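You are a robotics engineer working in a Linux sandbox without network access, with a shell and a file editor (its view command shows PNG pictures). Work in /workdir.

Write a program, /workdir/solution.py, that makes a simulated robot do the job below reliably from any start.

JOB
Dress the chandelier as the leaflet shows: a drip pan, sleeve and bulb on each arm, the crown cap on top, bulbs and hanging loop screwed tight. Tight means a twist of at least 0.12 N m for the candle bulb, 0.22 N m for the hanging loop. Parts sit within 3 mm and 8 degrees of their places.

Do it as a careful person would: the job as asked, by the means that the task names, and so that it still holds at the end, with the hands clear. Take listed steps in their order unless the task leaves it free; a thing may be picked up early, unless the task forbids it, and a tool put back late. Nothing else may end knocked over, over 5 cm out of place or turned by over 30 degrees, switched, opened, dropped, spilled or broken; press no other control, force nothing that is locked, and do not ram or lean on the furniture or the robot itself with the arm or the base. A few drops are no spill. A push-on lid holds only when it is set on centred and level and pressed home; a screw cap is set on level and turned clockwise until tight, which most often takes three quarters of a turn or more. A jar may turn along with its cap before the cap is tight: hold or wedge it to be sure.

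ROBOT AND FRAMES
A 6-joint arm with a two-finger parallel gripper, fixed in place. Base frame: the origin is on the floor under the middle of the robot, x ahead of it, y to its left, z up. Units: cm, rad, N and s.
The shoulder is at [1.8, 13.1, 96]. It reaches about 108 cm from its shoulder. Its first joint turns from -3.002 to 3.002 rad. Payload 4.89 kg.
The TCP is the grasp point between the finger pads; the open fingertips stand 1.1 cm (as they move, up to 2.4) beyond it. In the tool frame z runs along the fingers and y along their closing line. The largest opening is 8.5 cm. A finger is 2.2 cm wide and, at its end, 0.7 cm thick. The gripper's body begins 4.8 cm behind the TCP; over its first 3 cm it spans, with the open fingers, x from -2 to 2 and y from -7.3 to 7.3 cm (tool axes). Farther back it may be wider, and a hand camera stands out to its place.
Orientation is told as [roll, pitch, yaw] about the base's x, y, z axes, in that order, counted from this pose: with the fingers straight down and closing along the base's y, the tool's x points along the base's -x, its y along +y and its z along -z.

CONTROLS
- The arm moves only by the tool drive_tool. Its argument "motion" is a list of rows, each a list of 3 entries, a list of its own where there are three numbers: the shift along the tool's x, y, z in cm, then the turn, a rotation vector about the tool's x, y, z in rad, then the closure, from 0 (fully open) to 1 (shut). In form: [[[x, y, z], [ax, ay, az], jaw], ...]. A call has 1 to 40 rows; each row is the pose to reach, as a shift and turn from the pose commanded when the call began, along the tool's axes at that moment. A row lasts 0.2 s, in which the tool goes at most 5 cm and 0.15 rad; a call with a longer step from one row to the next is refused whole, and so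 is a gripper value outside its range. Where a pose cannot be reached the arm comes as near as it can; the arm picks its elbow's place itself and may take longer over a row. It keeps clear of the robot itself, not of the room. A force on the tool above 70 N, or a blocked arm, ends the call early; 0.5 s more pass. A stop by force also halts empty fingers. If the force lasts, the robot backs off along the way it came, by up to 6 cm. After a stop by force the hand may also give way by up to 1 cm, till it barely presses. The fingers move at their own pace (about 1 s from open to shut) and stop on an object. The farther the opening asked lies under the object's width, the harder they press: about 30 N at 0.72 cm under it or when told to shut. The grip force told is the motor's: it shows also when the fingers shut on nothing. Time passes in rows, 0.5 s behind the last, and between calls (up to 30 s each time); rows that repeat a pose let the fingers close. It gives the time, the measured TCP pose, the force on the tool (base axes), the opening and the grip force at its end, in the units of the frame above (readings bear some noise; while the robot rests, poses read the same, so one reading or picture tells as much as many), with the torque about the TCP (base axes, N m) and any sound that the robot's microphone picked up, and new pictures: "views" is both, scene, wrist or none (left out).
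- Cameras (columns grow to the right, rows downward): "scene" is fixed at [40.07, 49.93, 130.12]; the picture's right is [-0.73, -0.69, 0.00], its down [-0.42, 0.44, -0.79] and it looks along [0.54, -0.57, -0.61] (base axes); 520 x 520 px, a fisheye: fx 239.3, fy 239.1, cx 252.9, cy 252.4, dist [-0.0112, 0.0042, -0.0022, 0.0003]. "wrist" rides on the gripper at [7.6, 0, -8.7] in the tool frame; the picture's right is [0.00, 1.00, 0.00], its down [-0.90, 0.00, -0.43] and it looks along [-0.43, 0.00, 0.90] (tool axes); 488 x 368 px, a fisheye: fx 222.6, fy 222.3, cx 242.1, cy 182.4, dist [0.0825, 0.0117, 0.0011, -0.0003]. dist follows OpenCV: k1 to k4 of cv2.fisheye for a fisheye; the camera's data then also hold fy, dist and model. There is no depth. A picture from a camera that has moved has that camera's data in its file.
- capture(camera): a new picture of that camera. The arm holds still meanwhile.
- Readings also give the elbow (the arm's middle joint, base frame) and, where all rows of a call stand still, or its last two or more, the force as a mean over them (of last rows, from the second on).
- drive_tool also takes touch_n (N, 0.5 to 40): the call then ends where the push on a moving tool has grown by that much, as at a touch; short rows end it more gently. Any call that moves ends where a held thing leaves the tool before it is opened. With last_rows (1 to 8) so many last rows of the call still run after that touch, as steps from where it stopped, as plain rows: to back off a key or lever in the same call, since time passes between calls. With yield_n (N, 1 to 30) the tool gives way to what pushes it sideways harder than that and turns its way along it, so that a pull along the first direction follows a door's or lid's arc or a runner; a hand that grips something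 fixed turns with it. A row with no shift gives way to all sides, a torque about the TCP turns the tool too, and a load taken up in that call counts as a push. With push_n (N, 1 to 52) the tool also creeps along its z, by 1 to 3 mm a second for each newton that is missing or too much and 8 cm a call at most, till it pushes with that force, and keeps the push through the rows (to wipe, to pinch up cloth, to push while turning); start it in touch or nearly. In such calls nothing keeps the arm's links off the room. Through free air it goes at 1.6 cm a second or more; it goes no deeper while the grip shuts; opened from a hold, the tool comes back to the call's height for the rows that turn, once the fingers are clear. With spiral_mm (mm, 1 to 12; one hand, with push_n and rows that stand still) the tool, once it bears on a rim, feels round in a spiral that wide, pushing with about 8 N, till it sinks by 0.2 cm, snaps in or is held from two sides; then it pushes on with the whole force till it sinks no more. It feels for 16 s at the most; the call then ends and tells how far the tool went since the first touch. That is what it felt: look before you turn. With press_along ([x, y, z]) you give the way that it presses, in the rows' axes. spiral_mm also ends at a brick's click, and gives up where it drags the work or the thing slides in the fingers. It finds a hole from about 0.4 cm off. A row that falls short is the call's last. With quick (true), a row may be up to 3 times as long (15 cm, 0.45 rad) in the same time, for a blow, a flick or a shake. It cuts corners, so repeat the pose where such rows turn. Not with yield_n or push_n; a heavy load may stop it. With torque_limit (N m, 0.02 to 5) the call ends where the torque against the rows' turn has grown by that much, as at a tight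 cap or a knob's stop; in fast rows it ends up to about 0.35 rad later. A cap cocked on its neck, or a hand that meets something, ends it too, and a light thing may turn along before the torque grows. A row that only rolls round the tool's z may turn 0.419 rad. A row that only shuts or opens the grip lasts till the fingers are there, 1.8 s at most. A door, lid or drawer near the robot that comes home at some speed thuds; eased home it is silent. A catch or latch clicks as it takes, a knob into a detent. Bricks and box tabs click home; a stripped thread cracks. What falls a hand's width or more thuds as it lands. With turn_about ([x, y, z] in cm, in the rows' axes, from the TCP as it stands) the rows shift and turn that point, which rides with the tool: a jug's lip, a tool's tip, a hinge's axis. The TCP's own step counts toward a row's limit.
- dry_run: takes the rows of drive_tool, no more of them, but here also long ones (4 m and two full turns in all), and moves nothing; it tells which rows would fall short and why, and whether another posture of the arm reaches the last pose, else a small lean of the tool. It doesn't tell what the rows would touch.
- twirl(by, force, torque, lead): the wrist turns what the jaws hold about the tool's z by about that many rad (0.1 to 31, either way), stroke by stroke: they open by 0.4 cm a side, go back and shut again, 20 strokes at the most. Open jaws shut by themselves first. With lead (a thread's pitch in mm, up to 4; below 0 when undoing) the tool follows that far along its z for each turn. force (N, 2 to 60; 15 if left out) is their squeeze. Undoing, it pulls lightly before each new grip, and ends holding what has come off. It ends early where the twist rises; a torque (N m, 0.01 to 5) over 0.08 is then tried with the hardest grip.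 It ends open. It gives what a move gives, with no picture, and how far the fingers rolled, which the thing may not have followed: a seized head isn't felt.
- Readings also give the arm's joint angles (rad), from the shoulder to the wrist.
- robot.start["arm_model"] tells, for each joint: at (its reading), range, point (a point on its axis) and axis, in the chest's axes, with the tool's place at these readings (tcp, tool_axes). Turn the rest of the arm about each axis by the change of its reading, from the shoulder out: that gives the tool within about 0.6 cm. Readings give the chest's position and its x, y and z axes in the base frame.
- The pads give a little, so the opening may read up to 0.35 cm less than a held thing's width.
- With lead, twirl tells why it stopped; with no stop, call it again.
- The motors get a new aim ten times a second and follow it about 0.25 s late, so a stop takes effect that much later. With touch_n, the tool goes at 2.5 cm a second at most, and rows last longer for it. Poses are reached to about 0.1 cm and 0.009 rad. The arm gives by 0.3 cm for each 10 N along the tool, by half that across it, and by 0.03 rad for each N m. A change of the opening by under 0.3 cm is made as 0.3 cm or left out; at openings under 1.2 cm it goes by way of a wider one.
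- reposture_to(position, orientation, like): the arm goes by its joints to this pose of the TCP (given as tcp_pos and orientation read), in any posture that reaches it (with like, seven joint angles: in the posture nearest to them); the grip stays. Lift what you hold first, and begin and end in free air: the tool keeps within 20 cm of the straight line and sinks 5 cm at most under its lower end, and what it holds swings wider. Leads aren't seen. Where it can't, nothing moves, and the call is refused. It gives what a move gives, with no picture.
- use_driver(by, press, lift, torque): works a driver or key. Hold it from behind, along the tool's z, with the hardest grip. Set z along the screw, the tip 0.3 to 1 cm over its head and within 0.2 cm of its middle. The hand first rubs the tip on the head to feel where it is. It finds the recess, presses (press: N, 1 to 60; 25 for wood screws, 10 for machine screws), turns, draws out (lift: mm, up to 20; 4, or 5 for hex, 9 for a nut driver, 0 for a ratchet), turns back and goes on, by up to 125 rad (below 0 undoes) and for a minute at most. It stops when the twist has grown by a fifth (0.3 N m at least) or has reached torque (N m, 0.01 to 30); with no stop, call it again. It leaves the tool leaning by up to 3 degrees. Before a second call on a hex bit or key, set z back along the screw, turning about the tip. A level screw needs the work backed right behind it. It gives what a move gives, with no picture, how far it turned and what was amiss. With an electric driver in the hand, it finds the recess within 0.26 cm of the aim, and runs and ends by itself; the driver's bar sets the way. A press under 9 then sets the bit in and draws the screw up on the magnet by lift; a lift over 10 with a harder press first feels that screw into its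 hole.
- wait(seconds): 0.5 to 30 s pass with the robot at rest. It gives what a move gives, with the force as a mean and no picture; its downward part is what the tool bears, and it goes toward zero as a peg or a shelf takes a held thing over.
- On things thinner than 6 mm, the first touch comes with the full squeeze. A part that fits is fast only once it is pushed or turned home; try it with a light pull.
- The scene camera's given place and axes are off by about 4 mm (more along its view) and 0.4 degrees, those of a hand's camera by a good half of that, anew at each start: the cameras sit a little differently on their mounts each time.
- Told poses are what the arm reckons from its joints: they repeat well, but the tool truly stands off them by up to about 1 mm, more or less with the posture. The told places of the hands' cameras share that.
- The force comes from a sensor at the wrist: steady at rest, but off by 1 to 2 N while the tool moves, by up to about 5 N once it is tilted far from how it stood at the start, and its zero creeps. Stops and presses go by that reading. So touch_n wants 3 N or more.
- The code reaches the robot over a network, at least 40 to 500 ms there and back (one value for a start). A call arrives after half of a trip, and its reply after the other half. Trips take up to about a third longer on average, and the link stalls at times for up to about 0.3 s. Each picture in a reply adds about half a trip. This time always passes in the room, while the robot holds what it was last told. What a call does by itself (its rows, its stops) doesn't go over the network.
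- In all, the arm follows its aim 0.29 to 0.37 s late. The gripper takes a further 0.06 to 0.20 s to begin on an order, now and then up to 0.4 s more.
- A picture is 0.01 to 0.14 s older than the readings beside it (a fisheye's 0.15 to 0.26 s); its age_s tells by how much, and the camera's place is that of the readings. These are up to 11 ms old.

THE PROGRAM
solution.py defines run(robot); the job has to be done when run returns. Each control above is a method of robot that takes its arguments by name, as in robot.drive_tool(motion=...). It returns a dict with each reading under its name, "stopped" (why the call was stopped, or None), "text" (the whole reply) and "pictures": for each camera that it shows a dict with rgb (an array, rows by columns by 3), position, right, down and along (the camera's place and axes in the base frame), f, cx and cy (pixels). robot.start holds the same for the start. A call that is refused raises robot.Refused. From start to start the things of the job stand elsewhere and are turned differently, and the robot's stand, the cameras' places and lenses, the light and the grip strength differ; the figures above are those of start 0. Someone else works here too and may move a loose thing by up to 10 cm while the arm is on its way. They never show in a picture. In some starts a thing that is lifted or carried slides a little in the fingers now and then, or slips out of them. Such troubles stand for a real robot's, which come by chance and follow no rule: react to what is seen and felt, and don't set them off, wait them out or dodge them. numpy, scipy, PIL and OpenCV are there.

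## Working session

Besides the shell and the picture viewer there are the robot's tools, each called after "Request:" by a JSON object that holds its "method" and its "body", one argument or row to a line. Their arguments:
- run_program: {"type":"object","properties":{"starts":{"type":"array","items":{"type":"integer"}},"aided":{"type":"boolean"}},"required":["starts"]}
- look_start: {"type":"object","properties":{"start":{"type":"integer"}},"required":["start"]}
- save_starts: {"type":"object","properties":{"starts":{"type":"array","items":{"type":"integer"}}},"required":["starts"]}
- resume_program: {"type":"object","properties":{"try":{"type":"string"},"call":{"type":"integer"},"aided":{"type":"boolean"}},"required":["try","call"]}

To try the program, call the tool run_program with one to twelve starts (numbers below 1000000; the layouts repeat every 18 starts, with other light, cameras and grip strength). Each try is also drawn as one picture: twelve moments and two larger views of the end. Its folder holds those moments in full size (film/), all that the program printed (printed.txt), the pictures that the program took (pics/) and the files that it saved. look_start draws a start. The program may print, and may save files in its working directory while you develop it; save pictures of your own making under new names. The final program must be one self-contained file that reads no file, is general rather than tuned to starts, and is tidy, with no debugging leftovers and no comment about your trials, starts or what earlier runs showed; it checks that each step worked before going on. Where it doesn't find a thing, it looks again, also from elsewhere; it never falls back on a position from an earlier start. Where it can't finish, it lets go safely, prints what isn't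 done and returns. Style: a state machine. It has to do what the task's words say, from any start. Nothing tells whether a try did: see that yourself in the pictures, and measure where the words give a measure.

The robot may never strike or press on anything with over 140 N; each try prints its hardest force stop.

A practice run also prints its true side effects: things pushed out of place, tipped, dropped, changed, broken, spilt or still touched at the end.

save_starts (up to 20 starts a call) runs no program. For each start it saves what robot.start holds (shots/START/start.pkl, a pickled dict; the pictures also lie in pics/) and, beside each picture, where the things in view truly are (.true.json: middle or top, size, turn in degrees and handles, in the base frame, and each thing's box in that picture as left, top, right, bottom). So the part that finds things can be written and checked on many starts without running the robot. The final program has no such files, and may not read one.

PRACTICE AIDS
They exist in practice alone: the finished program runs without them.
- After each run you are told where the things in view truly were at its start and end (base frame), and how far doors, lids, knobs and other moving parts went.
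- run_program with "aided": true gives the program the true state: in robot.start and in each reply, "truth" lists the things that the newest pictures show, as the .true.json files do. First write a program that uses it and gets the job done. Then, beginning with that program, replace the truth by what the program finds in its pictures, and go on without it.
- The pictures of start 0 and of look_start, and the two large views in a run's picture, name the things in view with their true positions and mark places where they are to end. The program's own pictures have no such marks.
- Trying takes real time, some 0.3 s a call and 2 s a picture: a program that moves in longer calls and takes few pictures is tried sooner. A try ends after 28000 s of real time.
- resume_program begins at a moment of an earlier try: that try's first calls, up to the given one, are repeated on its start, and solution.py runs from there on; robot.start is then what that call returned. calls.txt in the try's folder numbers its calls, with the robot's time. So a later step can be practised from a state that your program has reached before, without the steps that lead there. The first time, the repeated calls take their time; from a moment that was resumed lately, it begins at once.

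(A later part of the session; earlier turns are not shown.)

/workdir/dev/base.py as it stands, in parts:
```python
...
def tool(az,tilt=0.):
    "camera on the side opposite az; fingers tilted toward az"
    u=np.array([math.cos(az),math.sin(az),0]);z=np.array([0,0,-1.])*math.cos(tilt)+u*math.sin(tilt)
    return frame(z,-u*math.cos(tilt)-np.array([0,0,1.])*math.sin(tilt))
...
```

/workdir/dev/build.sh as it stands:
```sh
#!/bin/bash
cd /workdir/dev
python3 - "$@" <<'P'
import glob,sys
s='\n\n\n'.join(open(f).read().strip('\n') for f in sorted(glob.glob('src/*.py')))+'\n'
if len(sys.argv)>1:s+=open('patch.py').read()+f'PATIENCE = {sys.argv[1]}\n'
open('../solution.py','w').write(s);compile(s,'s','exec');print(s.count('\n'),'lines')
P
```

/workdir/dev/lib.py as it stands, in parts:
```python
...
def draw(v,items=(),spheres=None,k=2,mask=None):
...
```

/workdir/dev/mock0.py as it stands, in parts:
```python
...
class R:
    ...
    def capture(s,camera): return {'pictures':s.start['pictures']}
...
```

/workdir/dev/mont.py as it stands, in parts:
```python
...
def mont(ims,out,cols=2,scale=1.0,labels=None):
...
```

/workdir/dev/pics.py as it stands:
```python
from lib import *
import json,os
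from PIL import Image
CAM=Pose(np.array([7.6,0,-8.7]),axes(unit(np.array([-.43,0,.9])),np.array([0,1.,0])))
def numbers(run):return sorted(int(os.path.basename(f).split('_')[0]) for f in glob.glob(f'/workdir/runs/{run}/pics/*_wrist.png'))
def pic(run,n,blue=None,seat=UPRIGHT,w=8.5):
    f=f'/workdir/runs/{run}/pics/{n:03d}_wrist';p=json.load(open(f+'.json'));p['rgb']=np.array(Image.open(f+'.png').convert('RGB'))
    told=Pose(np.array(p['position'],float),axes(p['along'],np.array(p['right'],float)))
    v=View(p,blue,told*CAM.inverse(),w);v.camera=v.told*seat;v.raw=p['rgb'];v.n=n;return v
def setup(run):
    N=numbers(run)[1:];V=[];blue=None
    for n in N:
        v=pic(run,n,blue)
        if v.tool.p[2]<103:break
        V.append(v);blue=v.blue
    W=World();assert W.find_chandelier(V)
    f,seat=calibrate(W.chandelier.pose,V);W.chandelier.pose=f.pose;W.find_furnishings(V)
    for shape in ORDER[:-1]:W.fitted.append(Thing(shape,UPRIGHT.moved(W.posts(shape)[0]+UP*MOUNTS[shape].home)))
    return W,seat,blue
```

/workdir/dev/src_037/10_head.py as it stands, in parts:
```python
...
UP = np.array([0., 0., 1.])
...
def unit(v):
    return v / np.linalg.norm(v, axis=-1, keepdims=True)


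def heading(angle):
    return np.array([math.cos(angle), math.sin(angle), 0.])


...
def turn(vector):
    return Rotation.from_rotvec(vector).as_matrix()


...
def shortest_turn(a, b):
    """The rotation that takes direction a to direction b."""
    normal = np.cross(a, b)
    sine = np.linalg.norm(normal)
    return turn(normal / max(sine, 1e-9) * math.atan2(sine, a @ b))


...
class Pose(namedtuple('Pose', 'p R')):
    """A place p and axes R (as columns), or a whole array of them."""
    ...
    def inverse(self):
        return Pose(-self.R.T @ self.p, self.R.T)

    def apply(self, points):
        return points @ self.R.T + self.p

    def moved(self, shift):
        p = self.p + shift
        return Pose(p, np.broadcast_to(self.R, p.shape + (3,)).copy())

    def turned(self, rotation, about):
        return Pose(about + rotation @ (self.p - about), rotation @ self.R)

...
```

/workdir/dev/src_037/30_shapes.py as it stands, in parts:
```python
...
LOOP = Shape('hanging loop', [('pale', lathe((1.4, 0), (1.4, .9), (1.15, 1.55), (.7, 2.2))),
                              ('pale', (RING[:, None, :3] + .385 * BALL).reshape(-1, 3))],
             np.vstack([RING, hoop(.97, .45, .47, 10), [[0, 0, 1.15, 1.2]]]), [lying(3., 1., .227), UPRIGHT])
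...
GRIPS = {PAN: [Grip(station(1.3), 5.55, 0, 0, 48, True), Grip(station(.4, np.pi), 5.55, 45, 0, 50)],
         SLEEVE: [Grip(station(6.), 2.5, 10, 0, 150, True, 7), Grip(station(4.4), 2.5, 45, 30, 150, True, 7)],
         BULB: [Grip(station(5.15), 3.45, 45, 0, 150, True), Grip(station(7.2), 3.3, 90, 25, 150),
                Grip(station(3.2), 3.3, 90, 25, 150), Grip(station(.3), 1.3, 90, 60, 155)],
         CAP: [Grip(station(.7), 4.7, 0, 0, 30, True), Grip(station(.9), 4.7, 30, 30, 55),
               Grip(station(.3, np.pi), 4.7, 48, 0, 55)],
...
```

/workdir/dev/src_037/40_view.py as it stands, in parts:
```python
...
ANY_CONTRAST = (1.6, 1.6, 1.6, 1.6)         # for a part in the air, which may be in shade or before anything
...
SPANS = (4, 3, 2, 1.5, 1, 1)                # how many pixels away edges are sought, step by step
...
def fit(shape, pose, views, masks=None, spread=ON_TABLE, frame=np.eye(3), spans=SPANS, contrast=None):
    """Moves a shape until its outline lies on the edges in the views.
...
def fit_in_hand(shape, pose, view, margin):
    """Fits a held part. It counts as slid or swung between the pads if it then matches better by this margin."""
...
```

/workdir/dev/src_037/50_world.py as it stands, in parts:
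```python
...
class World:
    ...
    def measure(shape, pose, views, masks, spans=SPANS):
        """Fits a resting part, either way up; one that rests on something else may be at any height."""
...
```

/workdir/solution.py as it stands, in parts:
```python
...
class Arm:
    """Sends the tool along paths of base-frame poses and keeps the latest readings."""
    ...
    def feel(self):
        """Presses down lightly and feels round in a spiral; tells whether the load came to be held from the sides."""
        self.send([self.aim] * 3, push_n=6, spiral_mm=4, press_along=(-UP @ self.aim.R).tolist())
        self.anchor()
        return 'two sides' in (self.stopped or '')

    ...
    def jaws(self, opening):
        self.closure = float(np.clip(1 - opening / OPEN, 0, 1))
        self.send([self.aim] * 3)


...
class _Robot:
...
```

View /tmp/a.png

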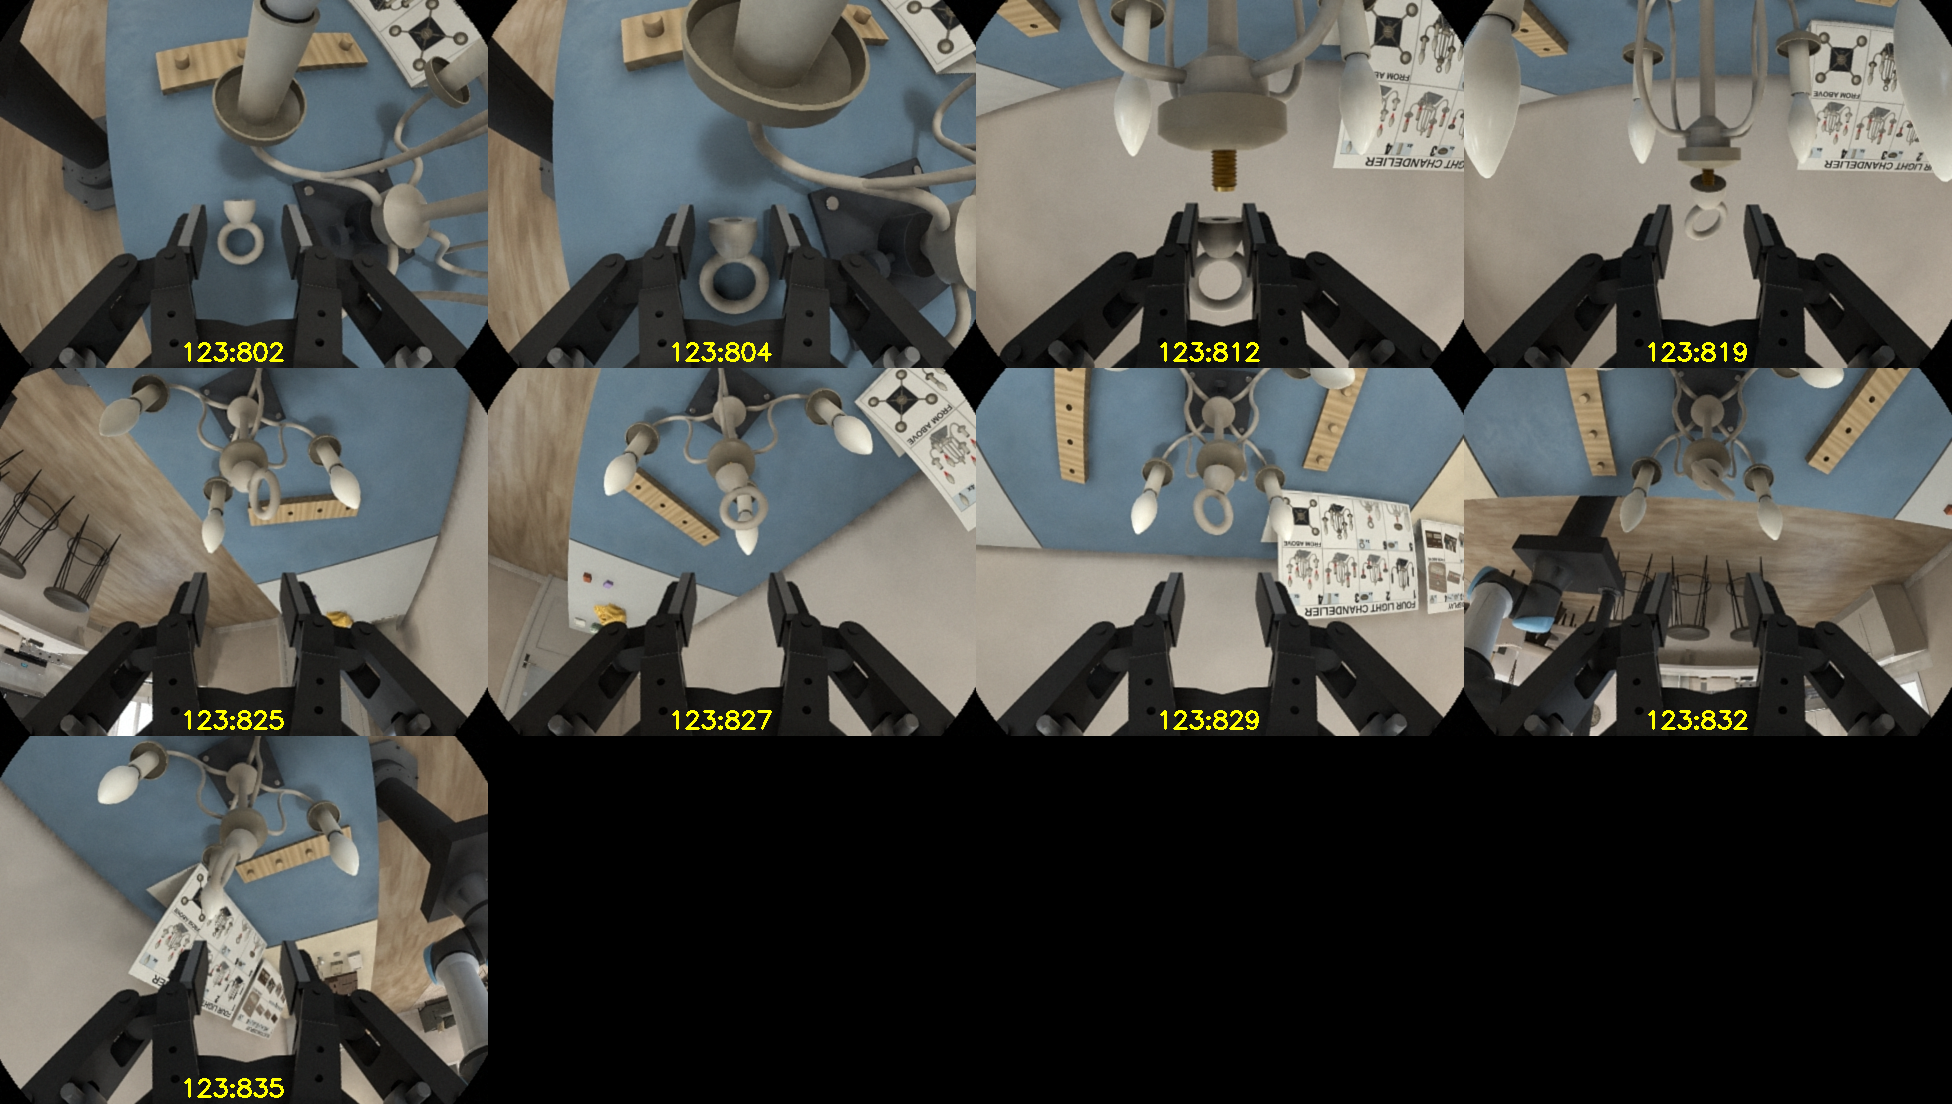

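```bash
cd /workdir/dev; cat > r4.py <<'E'
from pics import *
run='037_start123'
W,seat,blue=setup(run)
print(W.chandelier.pose.p,seat.p)
v2=pic(run,802,blue,seat,4.4);v4=pic(run,804,blue,seat,4.4);vh=pic(run,812,blue,seat,2.6)
print(v4.tool.p,v4.tool.R);print(vh.tool.p,vh.tool.R)
# find the loop on the table
best=None
c=v4.tool.p+v4.tool.R[:,2]*1.2
for yaw in np.arange(24)*np.pi/12:
    base=Pose(np.zeros(3),turn(UP*yaw))*LOOP.rests[0]
    p=base.moved(np.array([*(c-base.apply(UP*.7))[:2],74]))
    f=W.measure(LOOP,p,[v2,v4],[v2.free,v4.free],spans=(12,8,6)+SPANS)
    if best is None or f.match>best.match:best=f
print(best.match,best.pose.p,best.pose.R[:,2])
held=v4.tool.inverse()*best.pose
centre=(held*GRIPS[LOOP][0].frame).p;print('centre',centre,'axis',held.R[:,2],'pitch',np.degrees(np.arccos(-held.R[2,2])))
held=held.turned(shortest_turn(held.R[:,2],unit(held.R[:,2]*(1,0,1))),centre).moved(np.array([0,-centre[1],0]))
f=fit_in_hand(LOOP,vh.tool*held,vh,.12);print(f.match,f.seen,f.pose.p,f.pose.R[:,2],(vh.tool*held).p,(vh.tool*held).R[:,2])
g=fit(LOOP,f.pose,[vh],None,(.4,.2,.4,.2,.3,.2),vh.tool.R,(8,6)+SPANS,ANY_CONTRAST);print(g.match,g.pose.p,g.pose.R[:,2])
V=[pic(run,n,blue,seat,4.2) for n in (819,825,827,829,832,835)]
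fits=[]
for a in np.arange(8)*np.pi/4:
  for yaw in np.arange(8)*np.pi/8:
    p=Pose(W.chandelier.pose.p+UP*25.6,turn(.35*heading(a))@turn(UP*yaw))
    fits.append(fit(LOOP,p,V,None,(.3,.3,.3,.2,.2,.3),contrast=ANY_CONTRAST))
h=max(fits,key=lambda f:f.match);print('on post',h.match,h.pose.p-W.chandelier.pose.p,h.pose.R[:,2],np.degrees(np.arccos(h.pose.R[2,2])),sorted(round(f.match,2) for f in fits)[::-1][:20])
mont([draw(v4,[(LOOP,best.pose,(0,255,0))],k=4)[600:1400,500:1500],draw(vh,[(LOOP,f.pose,(0,255,0)),(LOOP,vh.tool*held,(0,0,255))],k=4)[500:1300,500:1500],draw(V[0],[(LOOP,h.pose,(0,255,0))],k=4)[400:1200,500:1500],draw(V[1],[(LOOP,h.pose,(0,255,0))],k=4)[0:800,500:1500]],'/tmp/a.png',2,1)
E
python3 r4.py
```

```text
[ 56.585 -50.021  74.003] [-0.075  0.123  0.278]
[ 44.349 -45.41   77.188] [[ 0.155  0.956  0.251]
 [ 0.758 -0.278  0.591]
 [ 0.634  0.098 -0.767]]
[ 58.745 -50.398 103.298] [[-0.333  0.172  0.927]
 [ 0.062  0.985 -0.161]
 [-0.941  0.004 -0.338]]
0.7763504338173887 [ 44.885 -44.198  75.675] [-0.225 -0.948 -0.225]
centre [-0.585  0.045  1.7  ] axis [-0.896  0.026 -0.444] pitch 63.662072507255544
0.5968662652403158 0.2097902097902098 [ 60.602 -50.76  102.6  ] [-0.117  0.019  0.993] [ 60.595 -50.719 102.579] [-0.113  0.016  0.993]
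0.8414459347678396 [ 60.97  -50.748 102.564] [-0.242  0.043  0.969]
on post 0.7394035528934366 [-0.07   0.111 25.913] [ 0.405 -0.093  0.91 ] 24.52462835911882 [np.float64(0.74), np.float64(0.73), np.float64(0.51), np.float64(0.5), np.float64(0.49), np.float64(0.48), np.float64(0.48), np.float64(0.47), np.float64(0.47), np.float64(0.46), np.float64(0.45), np.float64(0.45), np.float64(0.43), np.float64(0.42), np.float64(0.42), np.float64(0.41), np.float64(0.41), np.float64(0.4), np.float64(0.39), np.float64(0.39)]
```

View /tmp/a.png

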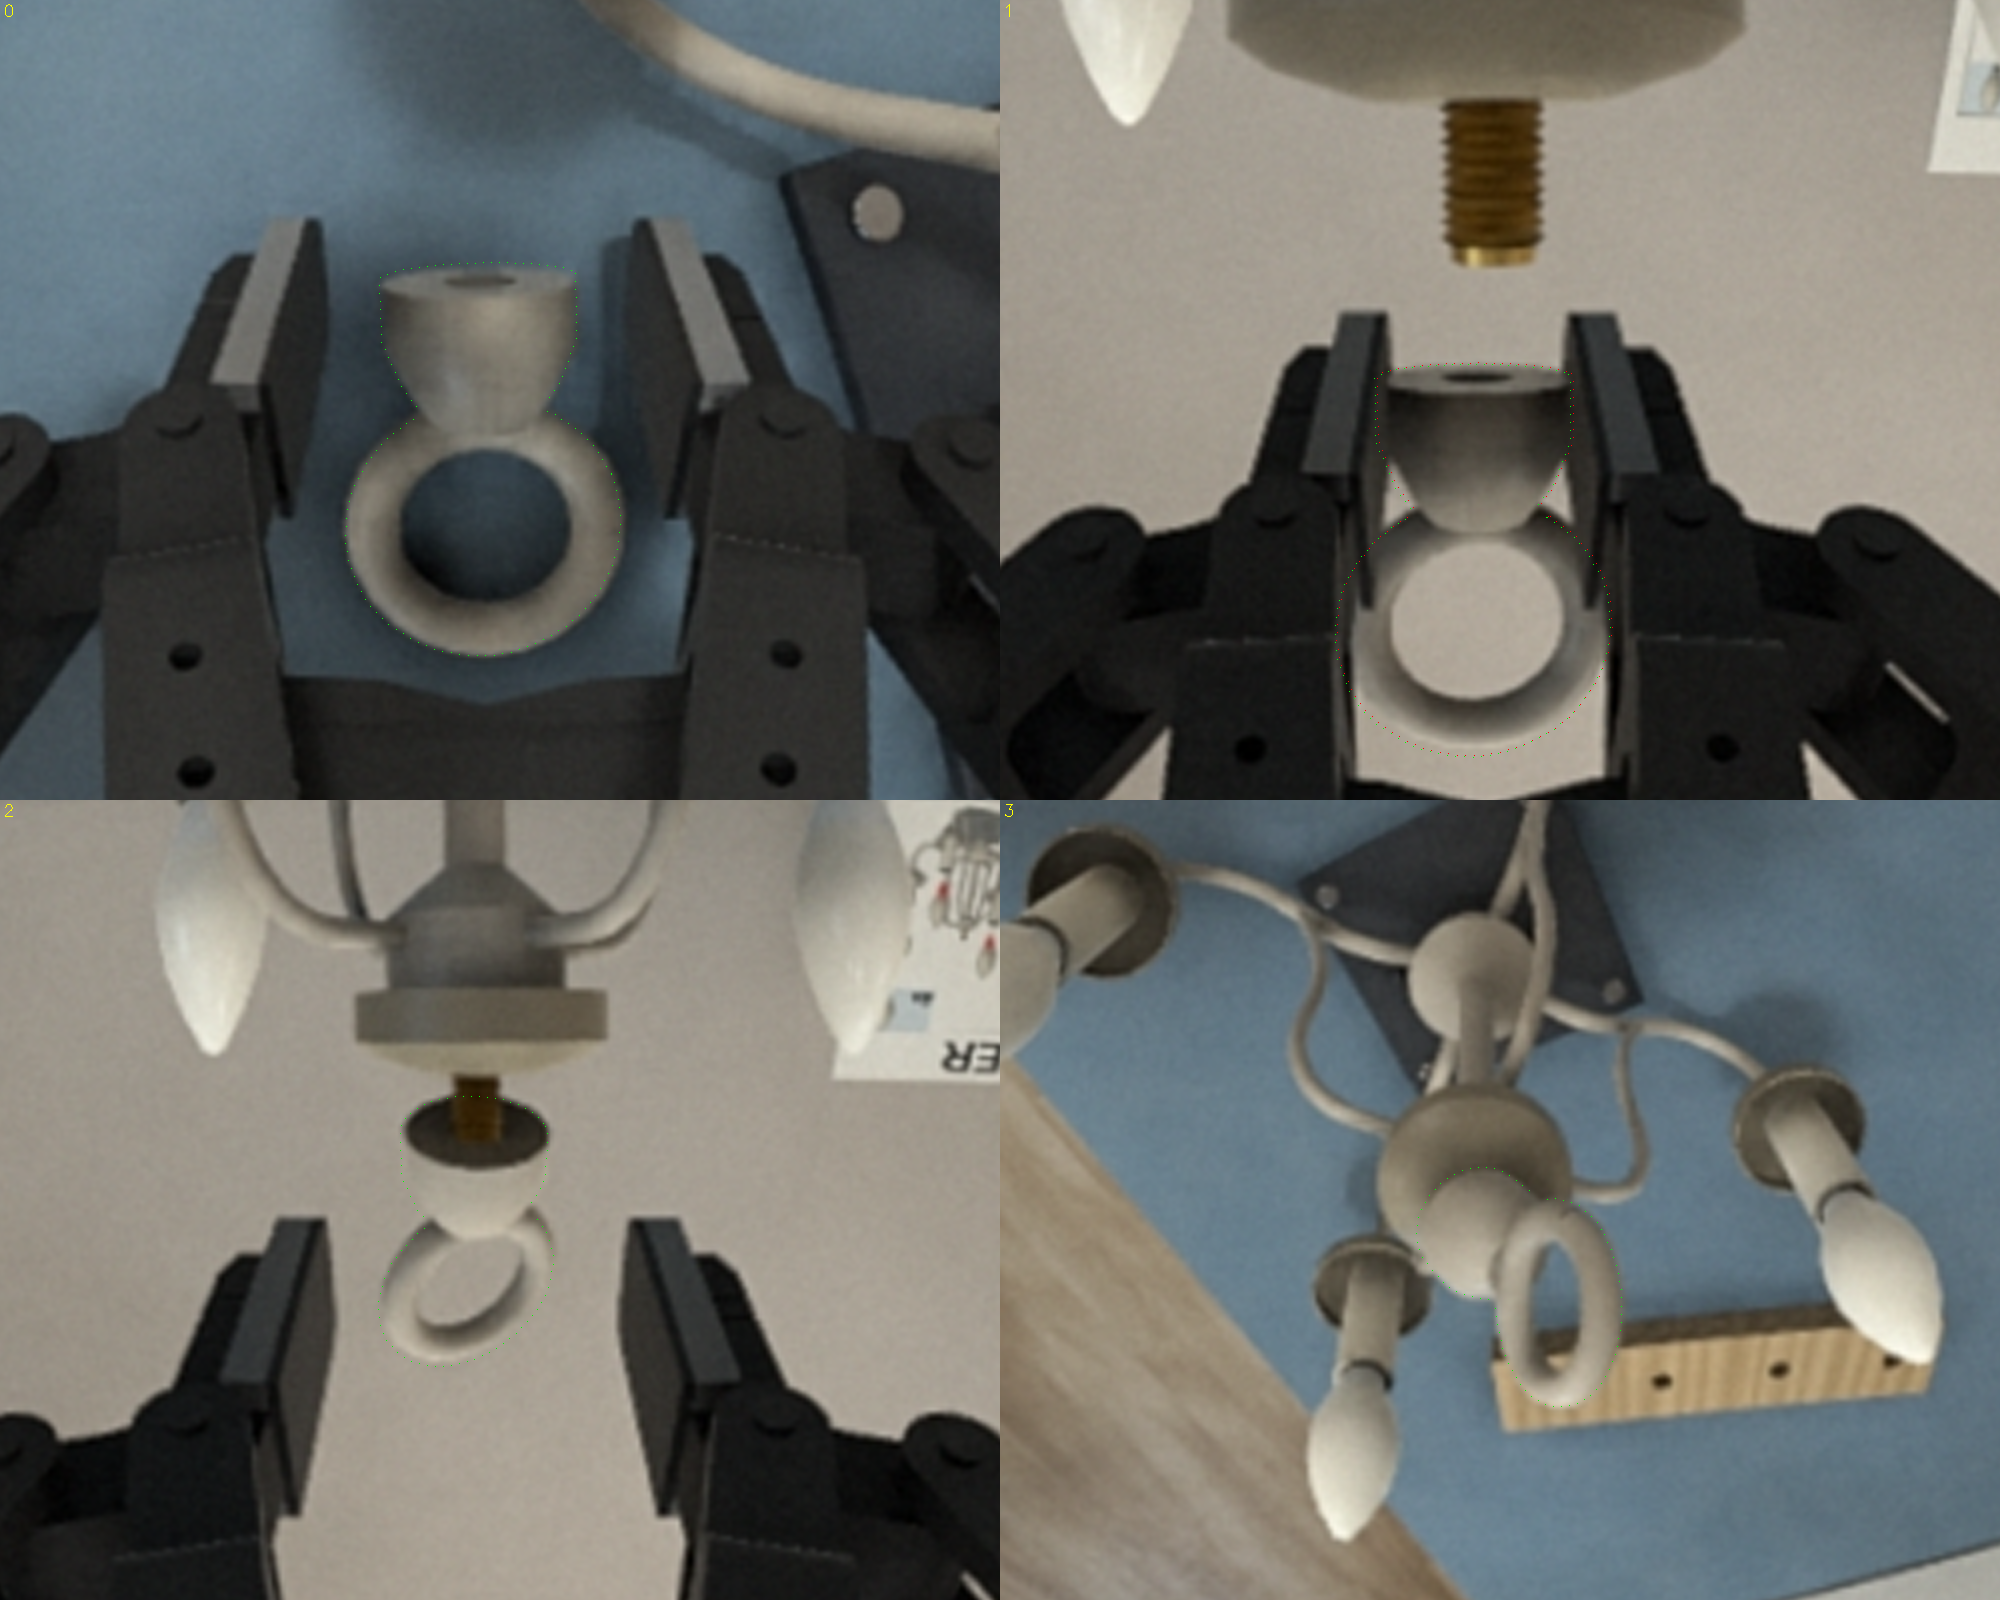

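```bash
cd /workdir/runs; for f in 030_* 031_*; do echo "# $f"; awk '/== align.*hanging/{p=1} /== embrace.*hanging/{p=0} p' $f/log.txt | grep -v "^==" | cut -c1-230 | sed 's/ T \[[^]]*\]//' | grep -v " n[0-9]* \[" ; done | head -130
```

```text
# 030_start72
   hand pic94 hanging loop match 0.80 seen 0.20 at [ 74.99   4.97 105.67] moved [ 0.01 -0.    0.04] [-0.2 -0.3 -0. ] T[75.0, 5.0, 105.7] 91.0 0 d=[0.01 0.03 0.03]
   #635 n3 touch_ [ 70.     5.05 101.01] e [ 0.    0.01 -0.01] [2 5 2] F [0.2 0.4 0.6] w 2.57 17.3 
   #636 n12 touch_ [ 70.02   5.04 100.28] e [ 0.02 -0.    0.48] [ 0 -1  2] F [ 0.5 -0.1  2.7] w 2.57 17.5 row 11: the force on the tool changed by as much a
   #637 n3 push_n spiral [ 70.02   5.05 100.27] e [ 0.02  0.   -0.01] [-2 -8 -5] F [0.7 0.7 2.1] w 2.57 17.5 row 3: it sank and bears again, or is held from tw
   #639 n12 touch_ [ 65.08   5.04 101.15] e [-0.01 -0.04  0.02] [0 0 0] F [0.1 0.  1.2] w 4.21 0.0 
   post pic95 hanging loop match 0.70 seen 1.00 at [ 71.51   5.09 102.44] moved [ 0.02  0.04 -0.16] [-0.1  0.9 -2.3] T[71.5, 5.0, 102.6] 91.0 0 d=[-0.01 -0.09  0.16]
# 030_start77
   hand pic117 hanging loop match 0.71 seen 0.22 at [ 71.54  -3.69 105.62] moved [0.   0.03 0.02] [ 0.1 -0.   0. ] T[71.6, -3.8, 105.7] 66.0 1 d=[ 0.06 -0.11  0.08]
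   #679 n3 touch_ [ 66.99  -1.99 101.07] e [-0.02  0.01  0.03] [2 2 0] F [3.2 2.2 1.6] w 2.55 21.0 
   #680 n12 touch_ [ 66.94  -1.99 100.24] e [-0.07  0.01  0.42] [ 0 -6  4] F [2.9 2.1 2.3] w 2.55 20.8 row 11: the force on the tool changed by as much a
   #681 n3 push_n spiral [ 66.95  -1.99 100.23] e [-0.05  0.01 -0.01] [ -2 -11   1] F [4.1 2.6 2. ] w 2.55 20.6 row 3: it sank and bears again, or is held from tw
   #683 n24 touch_ [ 56.71   1.71 102.03] e [-0.05 -0.03  0.01] [ 0 -1  0] F [3.9 2.4 1.5] w 4.2 0.0 
   post pic118 hanging loop match 0.63 seen 1.00 at [ 68.29  -2.47 102.59] moved [ 0.   -0.03 -0.01] [-0.2 -0.3 -3.8] T[68.2, -2.5, 102.6] 66.0 0 d=[-0.09 -0.03  0.01]
# 030_start78
   hand pic106 hanging loop match 0.77 seen 0.17 at [ 67.79 -51.78 105.56] moved [-0.03 -0.01  0.04] [-0. -0.  0.] T[67.8, -51.8, 105.5] 76.0 0 d=[ 0.01 -0.02 -0.06]
   #619 n3 touch_ [ 63.3  -50.04 101.05] e [-0.    0.05  0.01] [-3  3  0] F [ 2.8  0.1 -5.7] w 2.56 18.0 
   #620 n12 touch_ [ 63.3  -50.07 100.36] e [-0.    0.02  0.54] [ 1 -4 -1] F [ 2.4  0.2 -5.1] w 2.56 17.7 row 11: the force on the tool changed by as much a
   #621 n3 push_n spiral [ 63.3  -50.07 100.34] e [-0. -0. -0.] [ -1 -10  -6] F [ 3.   0.9 -4.6] w 2.56 17.8 row 3: it sank and bears again, or is held from tw
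   #623 n24 touch_ [ 53.18 -46.37 102.11] e [ 0.06 -0.06 -0.05] [0 0 0] F [ 2.3 -0.2 -5.9] w 4.16 0.1 
   post pic107 hanging loop match 0.55 seen 1.00 at [ 64.61 -50.56 102.57] moved [ 0.04  0.02 -0.03] [ 0.2 -0.3  6.6] T[64.7, -50.6, 102.6] 79.0 0 d=[ 0.09 -0.04  0.03]
# 030_start79
   hand pic87 hanging loop match 0.78 seen 0.69 at [ 63.29 -46.59 105.54] moved [0.13 0.06 0.01] [ 0.5 -0.5  0.5] T[63.1, -46.7, 105.7] 155.0 0 d=[-0.19 -0.11  0.16]
   #634 n3 touch_ [ 64.07 -44.79 101.06] e [0.05 0.04 0.  ] [-7  2  0] F [ 5.3 -1.1 -6.5] w 2.56 19.0 
   #635 n12 touch_ [ 64.07 -44.78 100.81] e [0.05 0.05 0.97] [-6  1  0] F [ 5.4 -1.4 -5.1] w 2.56 19.4 row 6: the force on the tool changed by as much as
   #636 n3 push_n spiral [ 64.01 -44.65 100.23] e [-0.05  0.15 -0.57] [ 13 -11   2] F [ 5.1 -1.1 -5. ] w 2.56 19.0 row 3: it sank and bears again, or is held from tw
   #638 n12 touch_ [ 61.54 -48.89 101.09] e [-0.    0.02 -0.02] [-5  9  0] F [ 5.1 -0.6 -6.1] w 4.21 0.0 
   post pic88 hanging loop match 0.78 seen 1.00 at [ 64.86 -43.42 102.54] moved [ 0.02  0.14 -0.06] [ 0.5 -0.3  4.8] T[64.7, -43.5, 102.6] 156.0 0 d=[-0.16 -0.08  0.06]
# 030_start84
   hand pic116 hanging loop match 0.66 seen 0.25 at [ 63.33 -47.78 105.61] moved [ 0.05 -0.02 -0.05] [ 0.  0. -0.] T[63.3, -47.8, 105.6] 65.0 0 d=[-0.03 -0.02 -0.01]
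   #728 n3 touch_ [ 58.65 -46.02 101.16] e [-0.01 -0.    0.06] [-1  0  0] F [-1.5  0.2 -2.3] w 2.55 18.3 
   #729 n12 touch_ [ 58.67 -46.02 100.43] e [ 0.01 -0.    0.55] [0 0 1] F [-2.1  1.3 -4.6] w 2.55 17.7 row 8: the force on the tool changed by as much as
   #730 n3 push_n spiral [ 58.62 -45.98 100.38] e [-0.04  0.04 -0.04] [ -4 -11  17] F [-1.3 -0.6 -1. ] w 2.52 16.3 row 3: it sank and bears again, or is held from tw
   #732 n13 touch_ [ 53.97 -44.3  101.19] e [ 0.    0.04 -0.  ] [0 0 0] F [-1.4  0.6 -1.6] w 4.23 0.1 
   post pic117 hanging loop match 0.74 seen 1.00 at [ 60.18 -46.53 102.47] moved [ 0.06  0.03 -0.13] [  0.2   0.6 -14.1] T[60.0, -46.5, 102.6] 58.0 0 d=[-0.18  0.03  0.13]
# 030_start86
   hand pic100 hanging loop match 0.73 seen 0.18 at [ 89.84 -19.57 105.47] moved [-0.01 -0.01  0.04] [ 0.1 -0.1  0. ] T[89.9, -19.6, 105.5] 105.0 0 d=[ 0.06 -0.03  0.03]
   #759 n4 touch_ [ 85.09 -20.31 101.  ] e [-0.   -0.02 -0.01] [ 0 -4 -1] F [-1.3 -1.8  2. ] w 2.55 18.3 
   #760 n12 touch_ [ 85.08 -20.2  100.32] e [-0.01  0.09  0.53] [ 1 -4  1] F [-1.4 -1.   3.1] w 2.55 18.2 row 11: the force on the tool changed by as much a
   #761 n3 push_n spiral [ 85.13 -20.19 100.3 ] e [ 0.04  0.11 -0.01] [-1 -5  0] F [-0.9 -1.4  2.9] w 2.55 18.1 row 3: it sank and bears again, or is held from tw
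   #763 n12 touch_ [ 80.24 -21.01 101.07] e [-0.03 -0.   -0.07] [0 0 0] F [-1.  -1.6  2.7] w 4.21 0.0 
   post pic101 hanging loop match 0.55 seen 1.00 at [ 86.52 -19.96 102.5 ] moved [ 0.03  0.09 -0.1 ] [-0.1 -0.2  7.7] T[86.5, -20.0, 102.6] 107.0 0 d=[-0.02 -0.04  0.1 ]
# 030_start87
   hand pic124 hanging loop match 0.68 seen 0.16 at [ 59.62 -51.02 105.62] moved [-0.06  0.04  0.08] [-0.1  0.1 -0. ] T[59.7, -51.0, 105.6] 64.0 0 d=[ 0.08  0.02 -0.02]
   #699 n4 touch_ [ 55.27 -49.44 100.91] e [ 0.   -0.   -0.04] [3 1 1] F [ 1.1 -2.1 -3.5] w 2.55 17.8 
   #700 n11 touch_ [ 55.25 -49.5  100.25] e [-0.02 -0.06  0.51] [ 3  0 -1] F [ 0.8 -2.8 -2.7] w 2.55 17.6 row 9: the force on the tool changed by as much as
   #701 n3 push_n spiral [ 55.19 -49.49 100.24] e [-0.08 -0.05 -0.  ] [-3 -1  0] F [-0.7 -1.7 -3.2] w 2.52 17.3 row 3: it sank and bears again, or is held from tw
   #703 n24 touch_ [ 45.04 -45.75 102.12] e [ 0.01 -0.04  0.01] [0 0 0] F [ 1.6 -2.7 -3.3] w 4.17 0.2 
   post pic125 hanging loop match 0.45 seen 1.00 at [ 56.46 -49.87 102.62] moved [-0.   -0.03  0.02] [-0.3 -0.1 -1.7] T[56.5, -50.0, 102.6] 59.0 0 d=[ 0.04 -0.13 -0.02]
   post pic128 hanging loop match 0.66 seen 4.00 at [ 56.51 -49.83 102.67] moved [ 0.04 -0.    0.07] [ -0.6  -0.2 -10. ] T[56.5, -50.0, 102.6] 59.0 0 d=[-0.01 -0.17 -0.07]
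# 030_start89
   hand pic148 hanging loop match 0.77 seen 0.17 at [ 53.77 -44.58 105.67] moved [ 0.04 -0.01 -0.04] [-0.1  0.  -0. ] T[53.9, -44.6, 105.7] 69.0 3 d=[ 0.13 -0.02  0.03]
   #728 n3 touch_ [ 49.3  -43.12 101.06] e [ 0.    0.03 -0.06] [-5  1 -4] F [-4.1 -0.7  1.4] w 2.55 17.9 
   #729 n11 touch_ [ 49.26 -43.11 100.6 ] e [-0.04  0.04  0.7 ] [ 3  3 -1] F [-4.  -1.1  1.6] w 2.55 17.8 row 7: the force on the tool changed by as much as
   #730 n3 push_n spiral [ 49.32 -43.11 100.35] e [ 0.02  0.02 -0.25] [ -4 -21  20] F [-3.4 -0.8  2.4] w 2.55 17.4 row 3: it sank and bears again, or is held from tw
   #732 n13 touch_ [ 44.63 -41.56 101.15] e [-0.01 -0.02 -0.  ] [ 0  0 -1] F [-2.8 -1.3  2.2] w 4.15 0.0 
   post pic149 hanging loop match 0.76 seen 1.00 at [ 50.72 -43.53 102.54] moved [ 0.07  0.11 -0.06] [ 0.3  0.6 -7.6] T[50.5, -43.5, 102.6] 63.0 0 d=[-0.22  0.03  0.06]
# 031_start73
   hand pic93 hanging loop match 0.72 seen 0.21 at [ 64.13 -34.48 105.6 ] moved [-0.01  0.    0.07] [-0.3 -0.1 -0. ] T[64.1, -34.5, 105.6] 54.0 0 d=[-0.03 -0.02 -0.  ]
   #602 n4 touch_ [ 59.84 -32.12 101.14] e [-0.04 -0.11 -0.03] [ 1 -2 -3] F [ 1.  -0.6 -0.4] w 2.56 23.4 
   #603 n11 touch_ [ 59.84 -32.07 100.51] e [-0.04 -0.06  0.56] [-3  4 -2] F [ 1.9 -1.3  1. ] w 2.56 22.3 row 9: the force on the tool changed by as much as
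   #604 n3 push_n spiral [ 59.83 -32.1  100.49] e [-0.03 -0.04 -0.02] [ -8  -6 -30] F [ 2.  -0.2  1. ] w 2.56 22.9 row 3: it sank and bears again, or is held from tw
   #606 n13 touch_ [ 55.77 -29.66 102.13] e [-0.06 -0.04 -0.04] [ 0  0 -2] F [1.6 0.  0.3] w 4.16 0.2 
   post pic94 hanging loop match 0.57 seen 1.00 at [ 61.18 -32.8  102.56] moved [ 0.04 -0.02 -0.04] [ 0.3 -0.5 -2.1] T[61.2, -32.9, 102.6] 48.0 0 d=[ 0.02 -0.1   0.04]
# 031_start74
   hand pic93 hanging loop match 0.67 seen 0.21 at [ 63.92 -20.91 105.46] moved [ 0.01 -0.02 -0.  ] [-0.1  0.  -0. ] T[64.0, -21.1, 105.5] 50.0 0 d=[ 0.08 -0.19  0.04]
   #601 n4 touch_ [ 60.17 -17.8  100.98] e [-0.08 -0.02 -0.02] [3 1 2] F [-0.1 -1.7  2.5] w 2.6 17.1 
   #602 n12 touch_ [ 60.21 -17.75 100.86] e [-0.04  0.03  1.08] [-3 -6 -7] F [-0.1 -1.6  2.8] w 2.6 17.0 row 6: the force on the tool changed by as much as
   #603 n3 push_n spiral [ 60.09 -17.72 100.22] e [-0.09  0.08 -0.65] [-13 -12  -7] F [ 0.2 -1.9  3.9] w 2.57 17.6 row 3: it sank and bears again, or is held from tw
   #605 n12 touch_ [ 56.42 -14.49 101.09] e [0.09 0.04 0.04] [0 0 0] F [ 0.4 -2.3  2.6] w 4.2 0.1 
   post pic94 hanging loop match 0.68 seen 1.00 at [ 61.33 -18.73 102.46] moved [ 0.   -0.02 -0.14] [ 0.6  0.6 -5.1] T[61.2, -18.7, 102.6] 50.0 0 d=[-0.13  0.03  0.14]
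# 031_start75
   hand pic86 hanging loop match 0.73 seen 0.29 at [ 75.07  25.71 105.64] moved [ 0.05 -0.04  0.  ] [-0.2  0.7 -0.1] T[75.0, 25.7, 105.6] 95.0 1 d=[-0.07 -0.01 -0.04]
   #571 n3 touch_ [ 70.02  25.02 100.9 ] e [-0.04 -0.04  0.04] [ 3 -6  2] F [-1.1 -1.2 -1.7] w 2.55 18.7 
   #572 n12 touch_ [ 70.02  25.02 100.78] e [-0.04 -0.04  1.13] [ 3 -6  0] F [-0.7 -1.9  0.1] w 2.55 19.1 row 5: the force on the tool changed by as much as
   #573 n3 push_n spiral [ 70.13  24.84 100.18] e [ 0.11 -0.18 -0.61] [-3 -1 -1] F [-0.2 -1.3 -0.1] w 2.55 19.2 row 3: it sank and bears again, or is held from tw
   #575 n21 touch_ [61.32 23.37 99.92] e [ 0.07  0.01 -0.05] [0 0 0] F [-0.6 -1.6 -1. ] w 4.22 0.2 
   post pic87 hanging loop match 0.73 seen 1.00 at [ 71.46  25.13 102.44] moved [ 0.01  0.01 -0.16] [  0.    0.5 -12. ] T[71.5, 25.0, 102.6] 93.0 0 d=[ 0.04 -0.13  0.16]
# 031_start76
   hand pic108 hanging loop match 0.84 seen 0.21 at [ 64.26 -34.18 105.65] moved [-0.02 -0.06  0.09] [-0.6 -0.2 -0.1] T[64.3, -34.1, 105.6] 74.0 0 d=[ 0.04  0.08 -0.05]
   #645 n3 touch_ [ 59.88 -32.53 101.03] e [ 0.03 -0.03  0.06] [ 2 -2 -1] F [ 2.2 -0.2 -2.8] w 2.57 17.5 
   #646 n12 touch_ [ 59.89 -32.47 100.28] e [0.04 0.03 0.52] [-2 -5 -2] F [ 2.  -0.4 -1.4] w 2.57 15.2 row 10: the force on the tool changed by as much a
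   #647 n3 push_n spiral [ 59.88 -32.49 100.27] e [ 0.01  0.02 -0.03] [-7  0 12] F [ 2.3 -1.  -0.7] w 2.57 15.5 row 3: it sank and bears again, or is held from tw
   #649 n12 touch_ [ 55.25 -30.87 101.16] e [ 0.01 -0.01  0.01] [ 0  0 -2] F [ 2.5 -0.7 -2.3] w 4.21 0.2 
   post pic109 hanging loop match 0.69 seen 1.00 at [ 61.22 -33.03 102.55] moved [ 0.05  0.01 -0.05] [ 0.3  0.7 -0.3] T[61.2, -32.9, 102.6] 75.0 0 d=[-0.02  0.13  0.05]
# 031_start80
   hand pic105 hanging loop match 0.69 seen 0.20 at [ 62.57 -29.03 105.3 ] moved [ 0.02 -0.01  0.  ] [-0.1  0.1 -0. ] T[62.6, -29.1, 105.3] 26.0 0 d=[ 0.03 -0.07  0.  ]
   #635 n4 touch_ [ 60.68 -24.34 100.92] e [-0.04  0.01 -0.1 ] [ 5 -4  3] F [ 2.5  3.  -2.7] w 2.56 18.6 
   #636 n11 touch_ [ 60.67 -24.38 100.31] e [-0.05 -0.03  0.51] [-6 -4 -1] F [ 2.2  3.  -1. ] w 2.56 18.6 row 9: the force on the tool changed by as much as
   #637 n3 push_n spiral [ 60.75 -24.44 100.26] e [ 0.05 -0.1  -0.06] [ -8  -2 -60] F [19.4  3.2  2.7] w 2.52 17.2 
   #639 n15 touch_ [ 58.69 -18.77 101.15] e [-0.41 -0.01 -0.14] [  1   1 -10] F [ 2.7  3.1 -2. ] w 4.24 0.0 
   post pic106 hanging loop match 0.54 seen 1.00 at [ 61.23 -25.74 102.58] moved [-0.02 -0.03 -0.02] [-0.2  0.4 -1.2] T[61.2, -25.8, 102.6] 29.0 0 d=[-0.03 -0.06  0.02]
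# 031_start81
   hand pic91 hanging loop match 0.52 seen 0.20 at [ 51.36  49.15 105.52] moved [-0.03 -0.01  0.02] [-0.   0.3 -0. ] T[51.3, 49.3, 105.6] -115.0 0 d=[-0.06  0.15  0.08]
   #594 n4 touch_ [ 55.59  46.01 101.35] e [ 0.02 -0.02  0.01] [6 2 0] F [ 1.9 -0.3 -2.8] w 2.52 19.7 
   #595 n12 touch_ [ 55.55  45.89 100.61] e [-0.02 -0.14  0.49] [5 2 1] F [-0.9 -3.6 -1.8] w 2.52 18.7 row 9: the force on the tool changed by as much as
   #596 n3 push_n spiral [ 55.56  45.84 100.6 ] e [-0.02 -0.18 -0.01] [ -3  18 -50] F [-11.1 -18.3   4. ] w 2.41 19.9 
   #598 n12 touch_ [ 59.42  43.36 102.48] e [ 0.29  0.42 -0.09] [  8  -6 -17] F [ 1.8 -0.4 -2. ] w 4.25 0.1 
   post pic92 hanging loop match 0.57 seen 0.95 at [ 54.18  47.03 102.53] moved [-0.04 -0.   -0.07] [-0.2  0.5 12.4] T[54.1, 47.0, 102.6] -108.0 0 d=[-0.08 -0.03  0.07]
# 031_start82
   hand pic101 hanging loop match 0.62 seen 0.19 at [ 47.6  -38.1  105.51] moved [-0.04  0.02  0.01] [-0.1  0.3  0. ] T[47.6, -38.1, 105.4] -60.0 0 d=[-0.   -0.   -0.11]
   #623 n3 touch_ [ 51.73 -35.69 101.35] e [-0.03  0.06  0.01] [ 2 -3 -1] F [-0.9  0.9 -0.7] w 2.55 18.3 
   #624 n12 touch_ [ 51.71 -35.76 100.83] e [-0.05 -0.01  0.7 ] [ 2 -3 -1] F [-1.   0.7 -0.5] w 2.55 18.5 row 8: the force on the tool changed by as much as
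   #625 n3 push_n spiral [ 51.68 -35.72 100.78] e [-0.06 -0.01 -0.05] [-11  12  27] F [ 4.5 -2.7  2.6] w 2.55 18.8 
   #627 n12 touch_ [ 55.2  -33.38 103.09] e [-0.17  0.06 -0.18] [9 2 0] F [-1.4  1.  -0.7] w 4.2 0.1 
   post pic102 hanging loop match 0.73 seen 1.00 at [ 50.58 -36.38 102.61] moved [-0.    0.03  0.01] [ 0.6 -0.  -0.7] T[50.5, -36.4, 102.6] -60.0 0 d=[-0.08 -0.02 -0.01]
# 031_start83
   hand pic85 hanging loop match 0.65 seen 0.19 at [ 64.88 -15.08 105.61] moved [-0.03  0.01  0.04] [ 0.  0. -0.] T[64.9, -15.1, 105.6] 90.0 0 d=[ 0.02 -0.02 -0.01]
   #573 n3 touch_ [ 60.21 -14.95 100.86] e [ 0.06 -0.01  0.01] [-2 -7  2] F [-0.8 -4.6 -2.1] w 2.56 19.5 
   #574 n12 touch_ [ 60.19 -14.97 100.18] e [ 0.04 -0.03  0.55] [ 1  2 -8] F [-0.1 -5.1 -1.7] w 2.56 19.8 row 8: the force on the tool changed by as much as
   #575 n3 push_n spiral [ 60.2  -14.97 100.16] e [ 0.02 -0.03 -0.03] [ 0 -2 -8] F [-0.7 -5.4 -1.3] w 2.56 19.6 row 3: it sank and bears again, or is held from tw
   #577 n12 touch_ [ 56.11 -14.64 102.99] e [0.03 0.01 0.  ] [1 7 2] F [ 0.  -4.4 -1.8] w 4.2 0.0 
   post pic86 hanging loop match 0.73 seen 1.00 at [ 61.52 -14.95 102.48] moved [ 0.04  0.04 -0.12] [-0.1  1.  -0.4] T[61.5, -15.0, 102.6] 90.0 0 d=[-0.02 -0.05  0.12]
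# 031_start85
   hand pic92 hanging loop match 0.68 seen 0.20 at [ 80.03   0.21 105.58] moved [-0.02  0.01  0.02] [-0.1  0.   0. ] T[80.1, 0.2, 105.6] 94.0 0 d=[ 0.07 -0.01  0.02]
   #592 n4 touch_ [ 75.03   0.2  100.96] e [ 0.03  0.05 -0.07] [ 5 -5  0] F [ 1.3 -5.3 -6.2] w 2.56 18.1 
   #593 n11 touch_ [ 74.93   0.21 100.83] e [-0.07  0.06  1.03] [  2 -12  -1] F [ 1.5 -5.  -4.6] w 2.56 17.9 row 6: the force on the tool changed by as much as
   #594 n3 push_n spiral [ 75.02   0.04 100.22] e [-0.01 -0.15 -0.62] [-4 -3 -1] F [ 1.1 -5.7 -4.3] w 2.56 17.5 row 3: it sank and bears again, or is held from tw
   #596 n12 touch_ [ 70.12  -0.   101.07] e [ 0.03 -0.02  0.01] [0 0 0] F [ 1.6 -5.7 -5. ] w 4.2 0.1 
   post pic93 hanging loop match 0.61 seen 1.00 at [ 76.53   0.14 102.49] moved [ 0.05  0.04 -0.11] [0.2 0.2 2.2] T[76.5, 0.0, 102.6] 95.0 0 d=[-0.03 -0.14  0.11]
# 031_start88
   hand pic102 hanging loop match 0.11 seen 0.17 at [ 60.46 -38.69 105.62] moved [ 0. -0. -0.] [-0. -0.  0.] T[60.5, -38.7, 105.5] 48.0 1 d=[ 0.04 -0.01 -0.12]
   #592 n4 touch_ [ 56.83 -35.53 100.87] e [0.05 0.02 0.01] [4 0 2] F [-1.2 -1.2 -1.3] w 2.57 17.0 
   #593 n12 touch_ [ 56.83 -35.53 100.86] e [0.05 0.02 1.22] [ 0 -2  2] F [-2.1 -1.2 -0.5] w 2.57 17.3 row 4: the force on the tool changed by as much as
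   #594 n3 push_n spiral [ 56.68 -35.61 100.24] e [-0.15 -0.08 -0.63] [-11  -8  -2] F [-1.9 -1.5 -0.7] w 2.57 16.8 row 3: it sank and bears again, or is held from tw
   #596 n15 touch_ [ 52.13 -31.74 100.21] e [ 0.01 -0.03  0.03] [0 0 1] F [-1.2 -1.5 -2.1] w 4.2 0.0 
   post pic103 hanging loop match 0.78 seen 1.00 at [ 57.73 -36.42 102.51] moved [ 0.03 -0.01 -0.1 ] [ 0.5  0.7 -1.5] T[57.6, -36.4, 102.6] 48.0 0 d=[-0.13  0.02  0.09]
```

```bash
cd /workdir/dev; ./build.sh 3; cat >> ../solution.py <<'E'
def run(robot):
    r=_Robot(robot);arm=Arm(r);arm.closure=1-(2.6-.45)/8.5
    print(robot.start['text'][:900])
    rep=r.capture(camera='wrist');print([t for t in rep['truth'] if 'loop' in t['name']])
    print(arm.feel(),_S['rep']['text'][:900])
    rep=r.capture(camera='wrist');print([t for t in rep['truth'] if 'loop' in t['name']])
    arm.jaws(4.2)
    rep=r.capture(camera='wrist');print([t for t in rep['truth'] if 'loop' in t['name']])
E
```

```text
1849 lines
```

Request:
{"method": "resume_program", "body": {
  "try": "037_start123",
  "call": 753,
  "aided": true
}}

```text
start 123: the program ran to its end; ended at 2589 s after 5 calls; force stops 0; side effects: none; picture: runs/039_start123/film.png
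truly, at the start (base frame, cm): drip pan middle [39.2, 2.3, 74.8], turned -153.0 degrees; candle sleeve middle [42.1, -21.7, 77.5], turned -25.0 degrees; drip pan middle [52.1, -5.0, 74.8], turned -134.0 degrees; candle sleeve middle [60.6, -9.1, 77.5], turned 151.0 degrees; drip pan middle [40.3, -9.3, 74.8], turned 155.0 degrees; candle sleeve middle [49.9, -32.5, 77.5], turned -26.0 degrees; drip pan middle [59.6, -63.5, 74.8], turned 67.0 degrees; candle sleeve middle [61.0, -30.1, 78.7], turned 163.0 degrees; crown cap middle [50.4, -64.8, 74.7], turned 150.0 degrees; candle bulb middle [67.3, -50.4, 75.7], turned -132.0 degrees; candle bulb middle [73.9, -50.3, 75.7], turned 148.0 degrees; candle bulb middle [43.7, -78.0, 75.7], turned -29.0 degrees; candle bulb middle [41.0, -57.7, 75.7], turned -87.0 degrees; hanging loop middle [48.1, -56.4, 75.0], turned -111.0 degrees
truly, at the end (base frame, cm): drip pan middle [46.5, -59.9, 83.6], turned -125.0 degrees; candle sleeve middle [66.4, -40.1, 86.7], turned -39.0 degrees; drip pan middle [66.4, -59.9, 83.6], turned 147.0 degrees; drip pan middle [66.5, -40.1, 83.6], turned 95.0 degrees; candle sleeve middle [66.4, -59.9, 86.7], turned 14.0 degrees; crown cap middle [56.5, -50.0, 98.0], turned -37.0 degrees; candle bulb middle [66.4, -40.1, 93.7], turned 99.0 degrees; candle bulb middle [46.6, -59.9, 93.7], turned 134.0 degrees; candle bulb middle [66.4, -59.9, 93.7], turned 137.0 degrees; hanging loop middle [56.5, -50.0, 102.6], turned 58.0 degrees; peg board middle [54.0, -27.5, 75.3], turned -90.0 degrees; bulb block middle [59.6, -79.0, 75.3], turned -107.0 degrees
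clock: 2569.2
tcp_pos: [55.26, -49.75, 101.08]
orientation: [0.009, -1.22, -0.18]
contact_force: [-2.1, 1.0, -1.6]
torque: [-0.14, -0.1, -0.15]
gripper_width: 2.55
gripper_force: 16.7
joint angles: [-1.295, 0.52, 0.0, 1.967, 3.353, 0.56, -0.621]
elbow: [12.37, -20.08, 132.89]
joints allow a turn about the tool's z of: [3.665, -2.443]
chest position: [0.01, 0.01, 95.98]
chest axes: [[1.0, 0.0, 0.0], [0.0, 1.0, 0.0], [0.0, 0.0, 1.0]]
stopped in row 4: the force on the tool changed by as much as was asked; the commanded pose now lies on the row's line, as far along as the tool got
[{'name': 'hanging loop', 'centre': [56.8, -50.1, 103.3], 'size': [4.4, 2.6, 6.0], 'yaw': 74.0, 'tilt': 5, 'foot_top_z': [100.1, 106.4]}]
False clock: 2586.6
tcp_pos: [54.91, -49.57, 100.75]
orientation: [-0.012, -1.236, -0.178]
contact_force: [-0.7, -0.6, 1.0]
mean force: [-1.6, 1.03, 3.99]
torque: [-0.22, -0.19, -0.2]
gripper_width: 2.41
gripper_force: 16.2
joint angles: [-1.3, 0.532, 0.0, 1.984, 3.424, 0.564, -0.588]
elbow: [12.39, -20.58, 132.61]
joints allow a turn about the tool's z of: [3.665, -2.443]
the tool went since the first touch: [-0.38, 0.17, -0.32]
chest position: [0.01, 0.01, 95.98]
chest axes: [[1.0, 0.0, 0.0], [0.0, 1.0, 0.0], [0.0, 0.0, 1.0]]
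[{'name': 'hanging loop', 'centre': [57.3, -50.1, 103.1], 'size': [4.4, 2.6, 6.0], 'yaw': 57.0, 'tilt': 17, 'foot_top_z': [99.6, 106.6]}]
[{'name': 'hanging loop', 'centre': [56.5, -50.0, 102.6], 'size': [4.4, 2.6, 6.0], 'yaw': 58.0, 'tilt': 0, 'foot_top_z': [99.6, 105.6]}]
```

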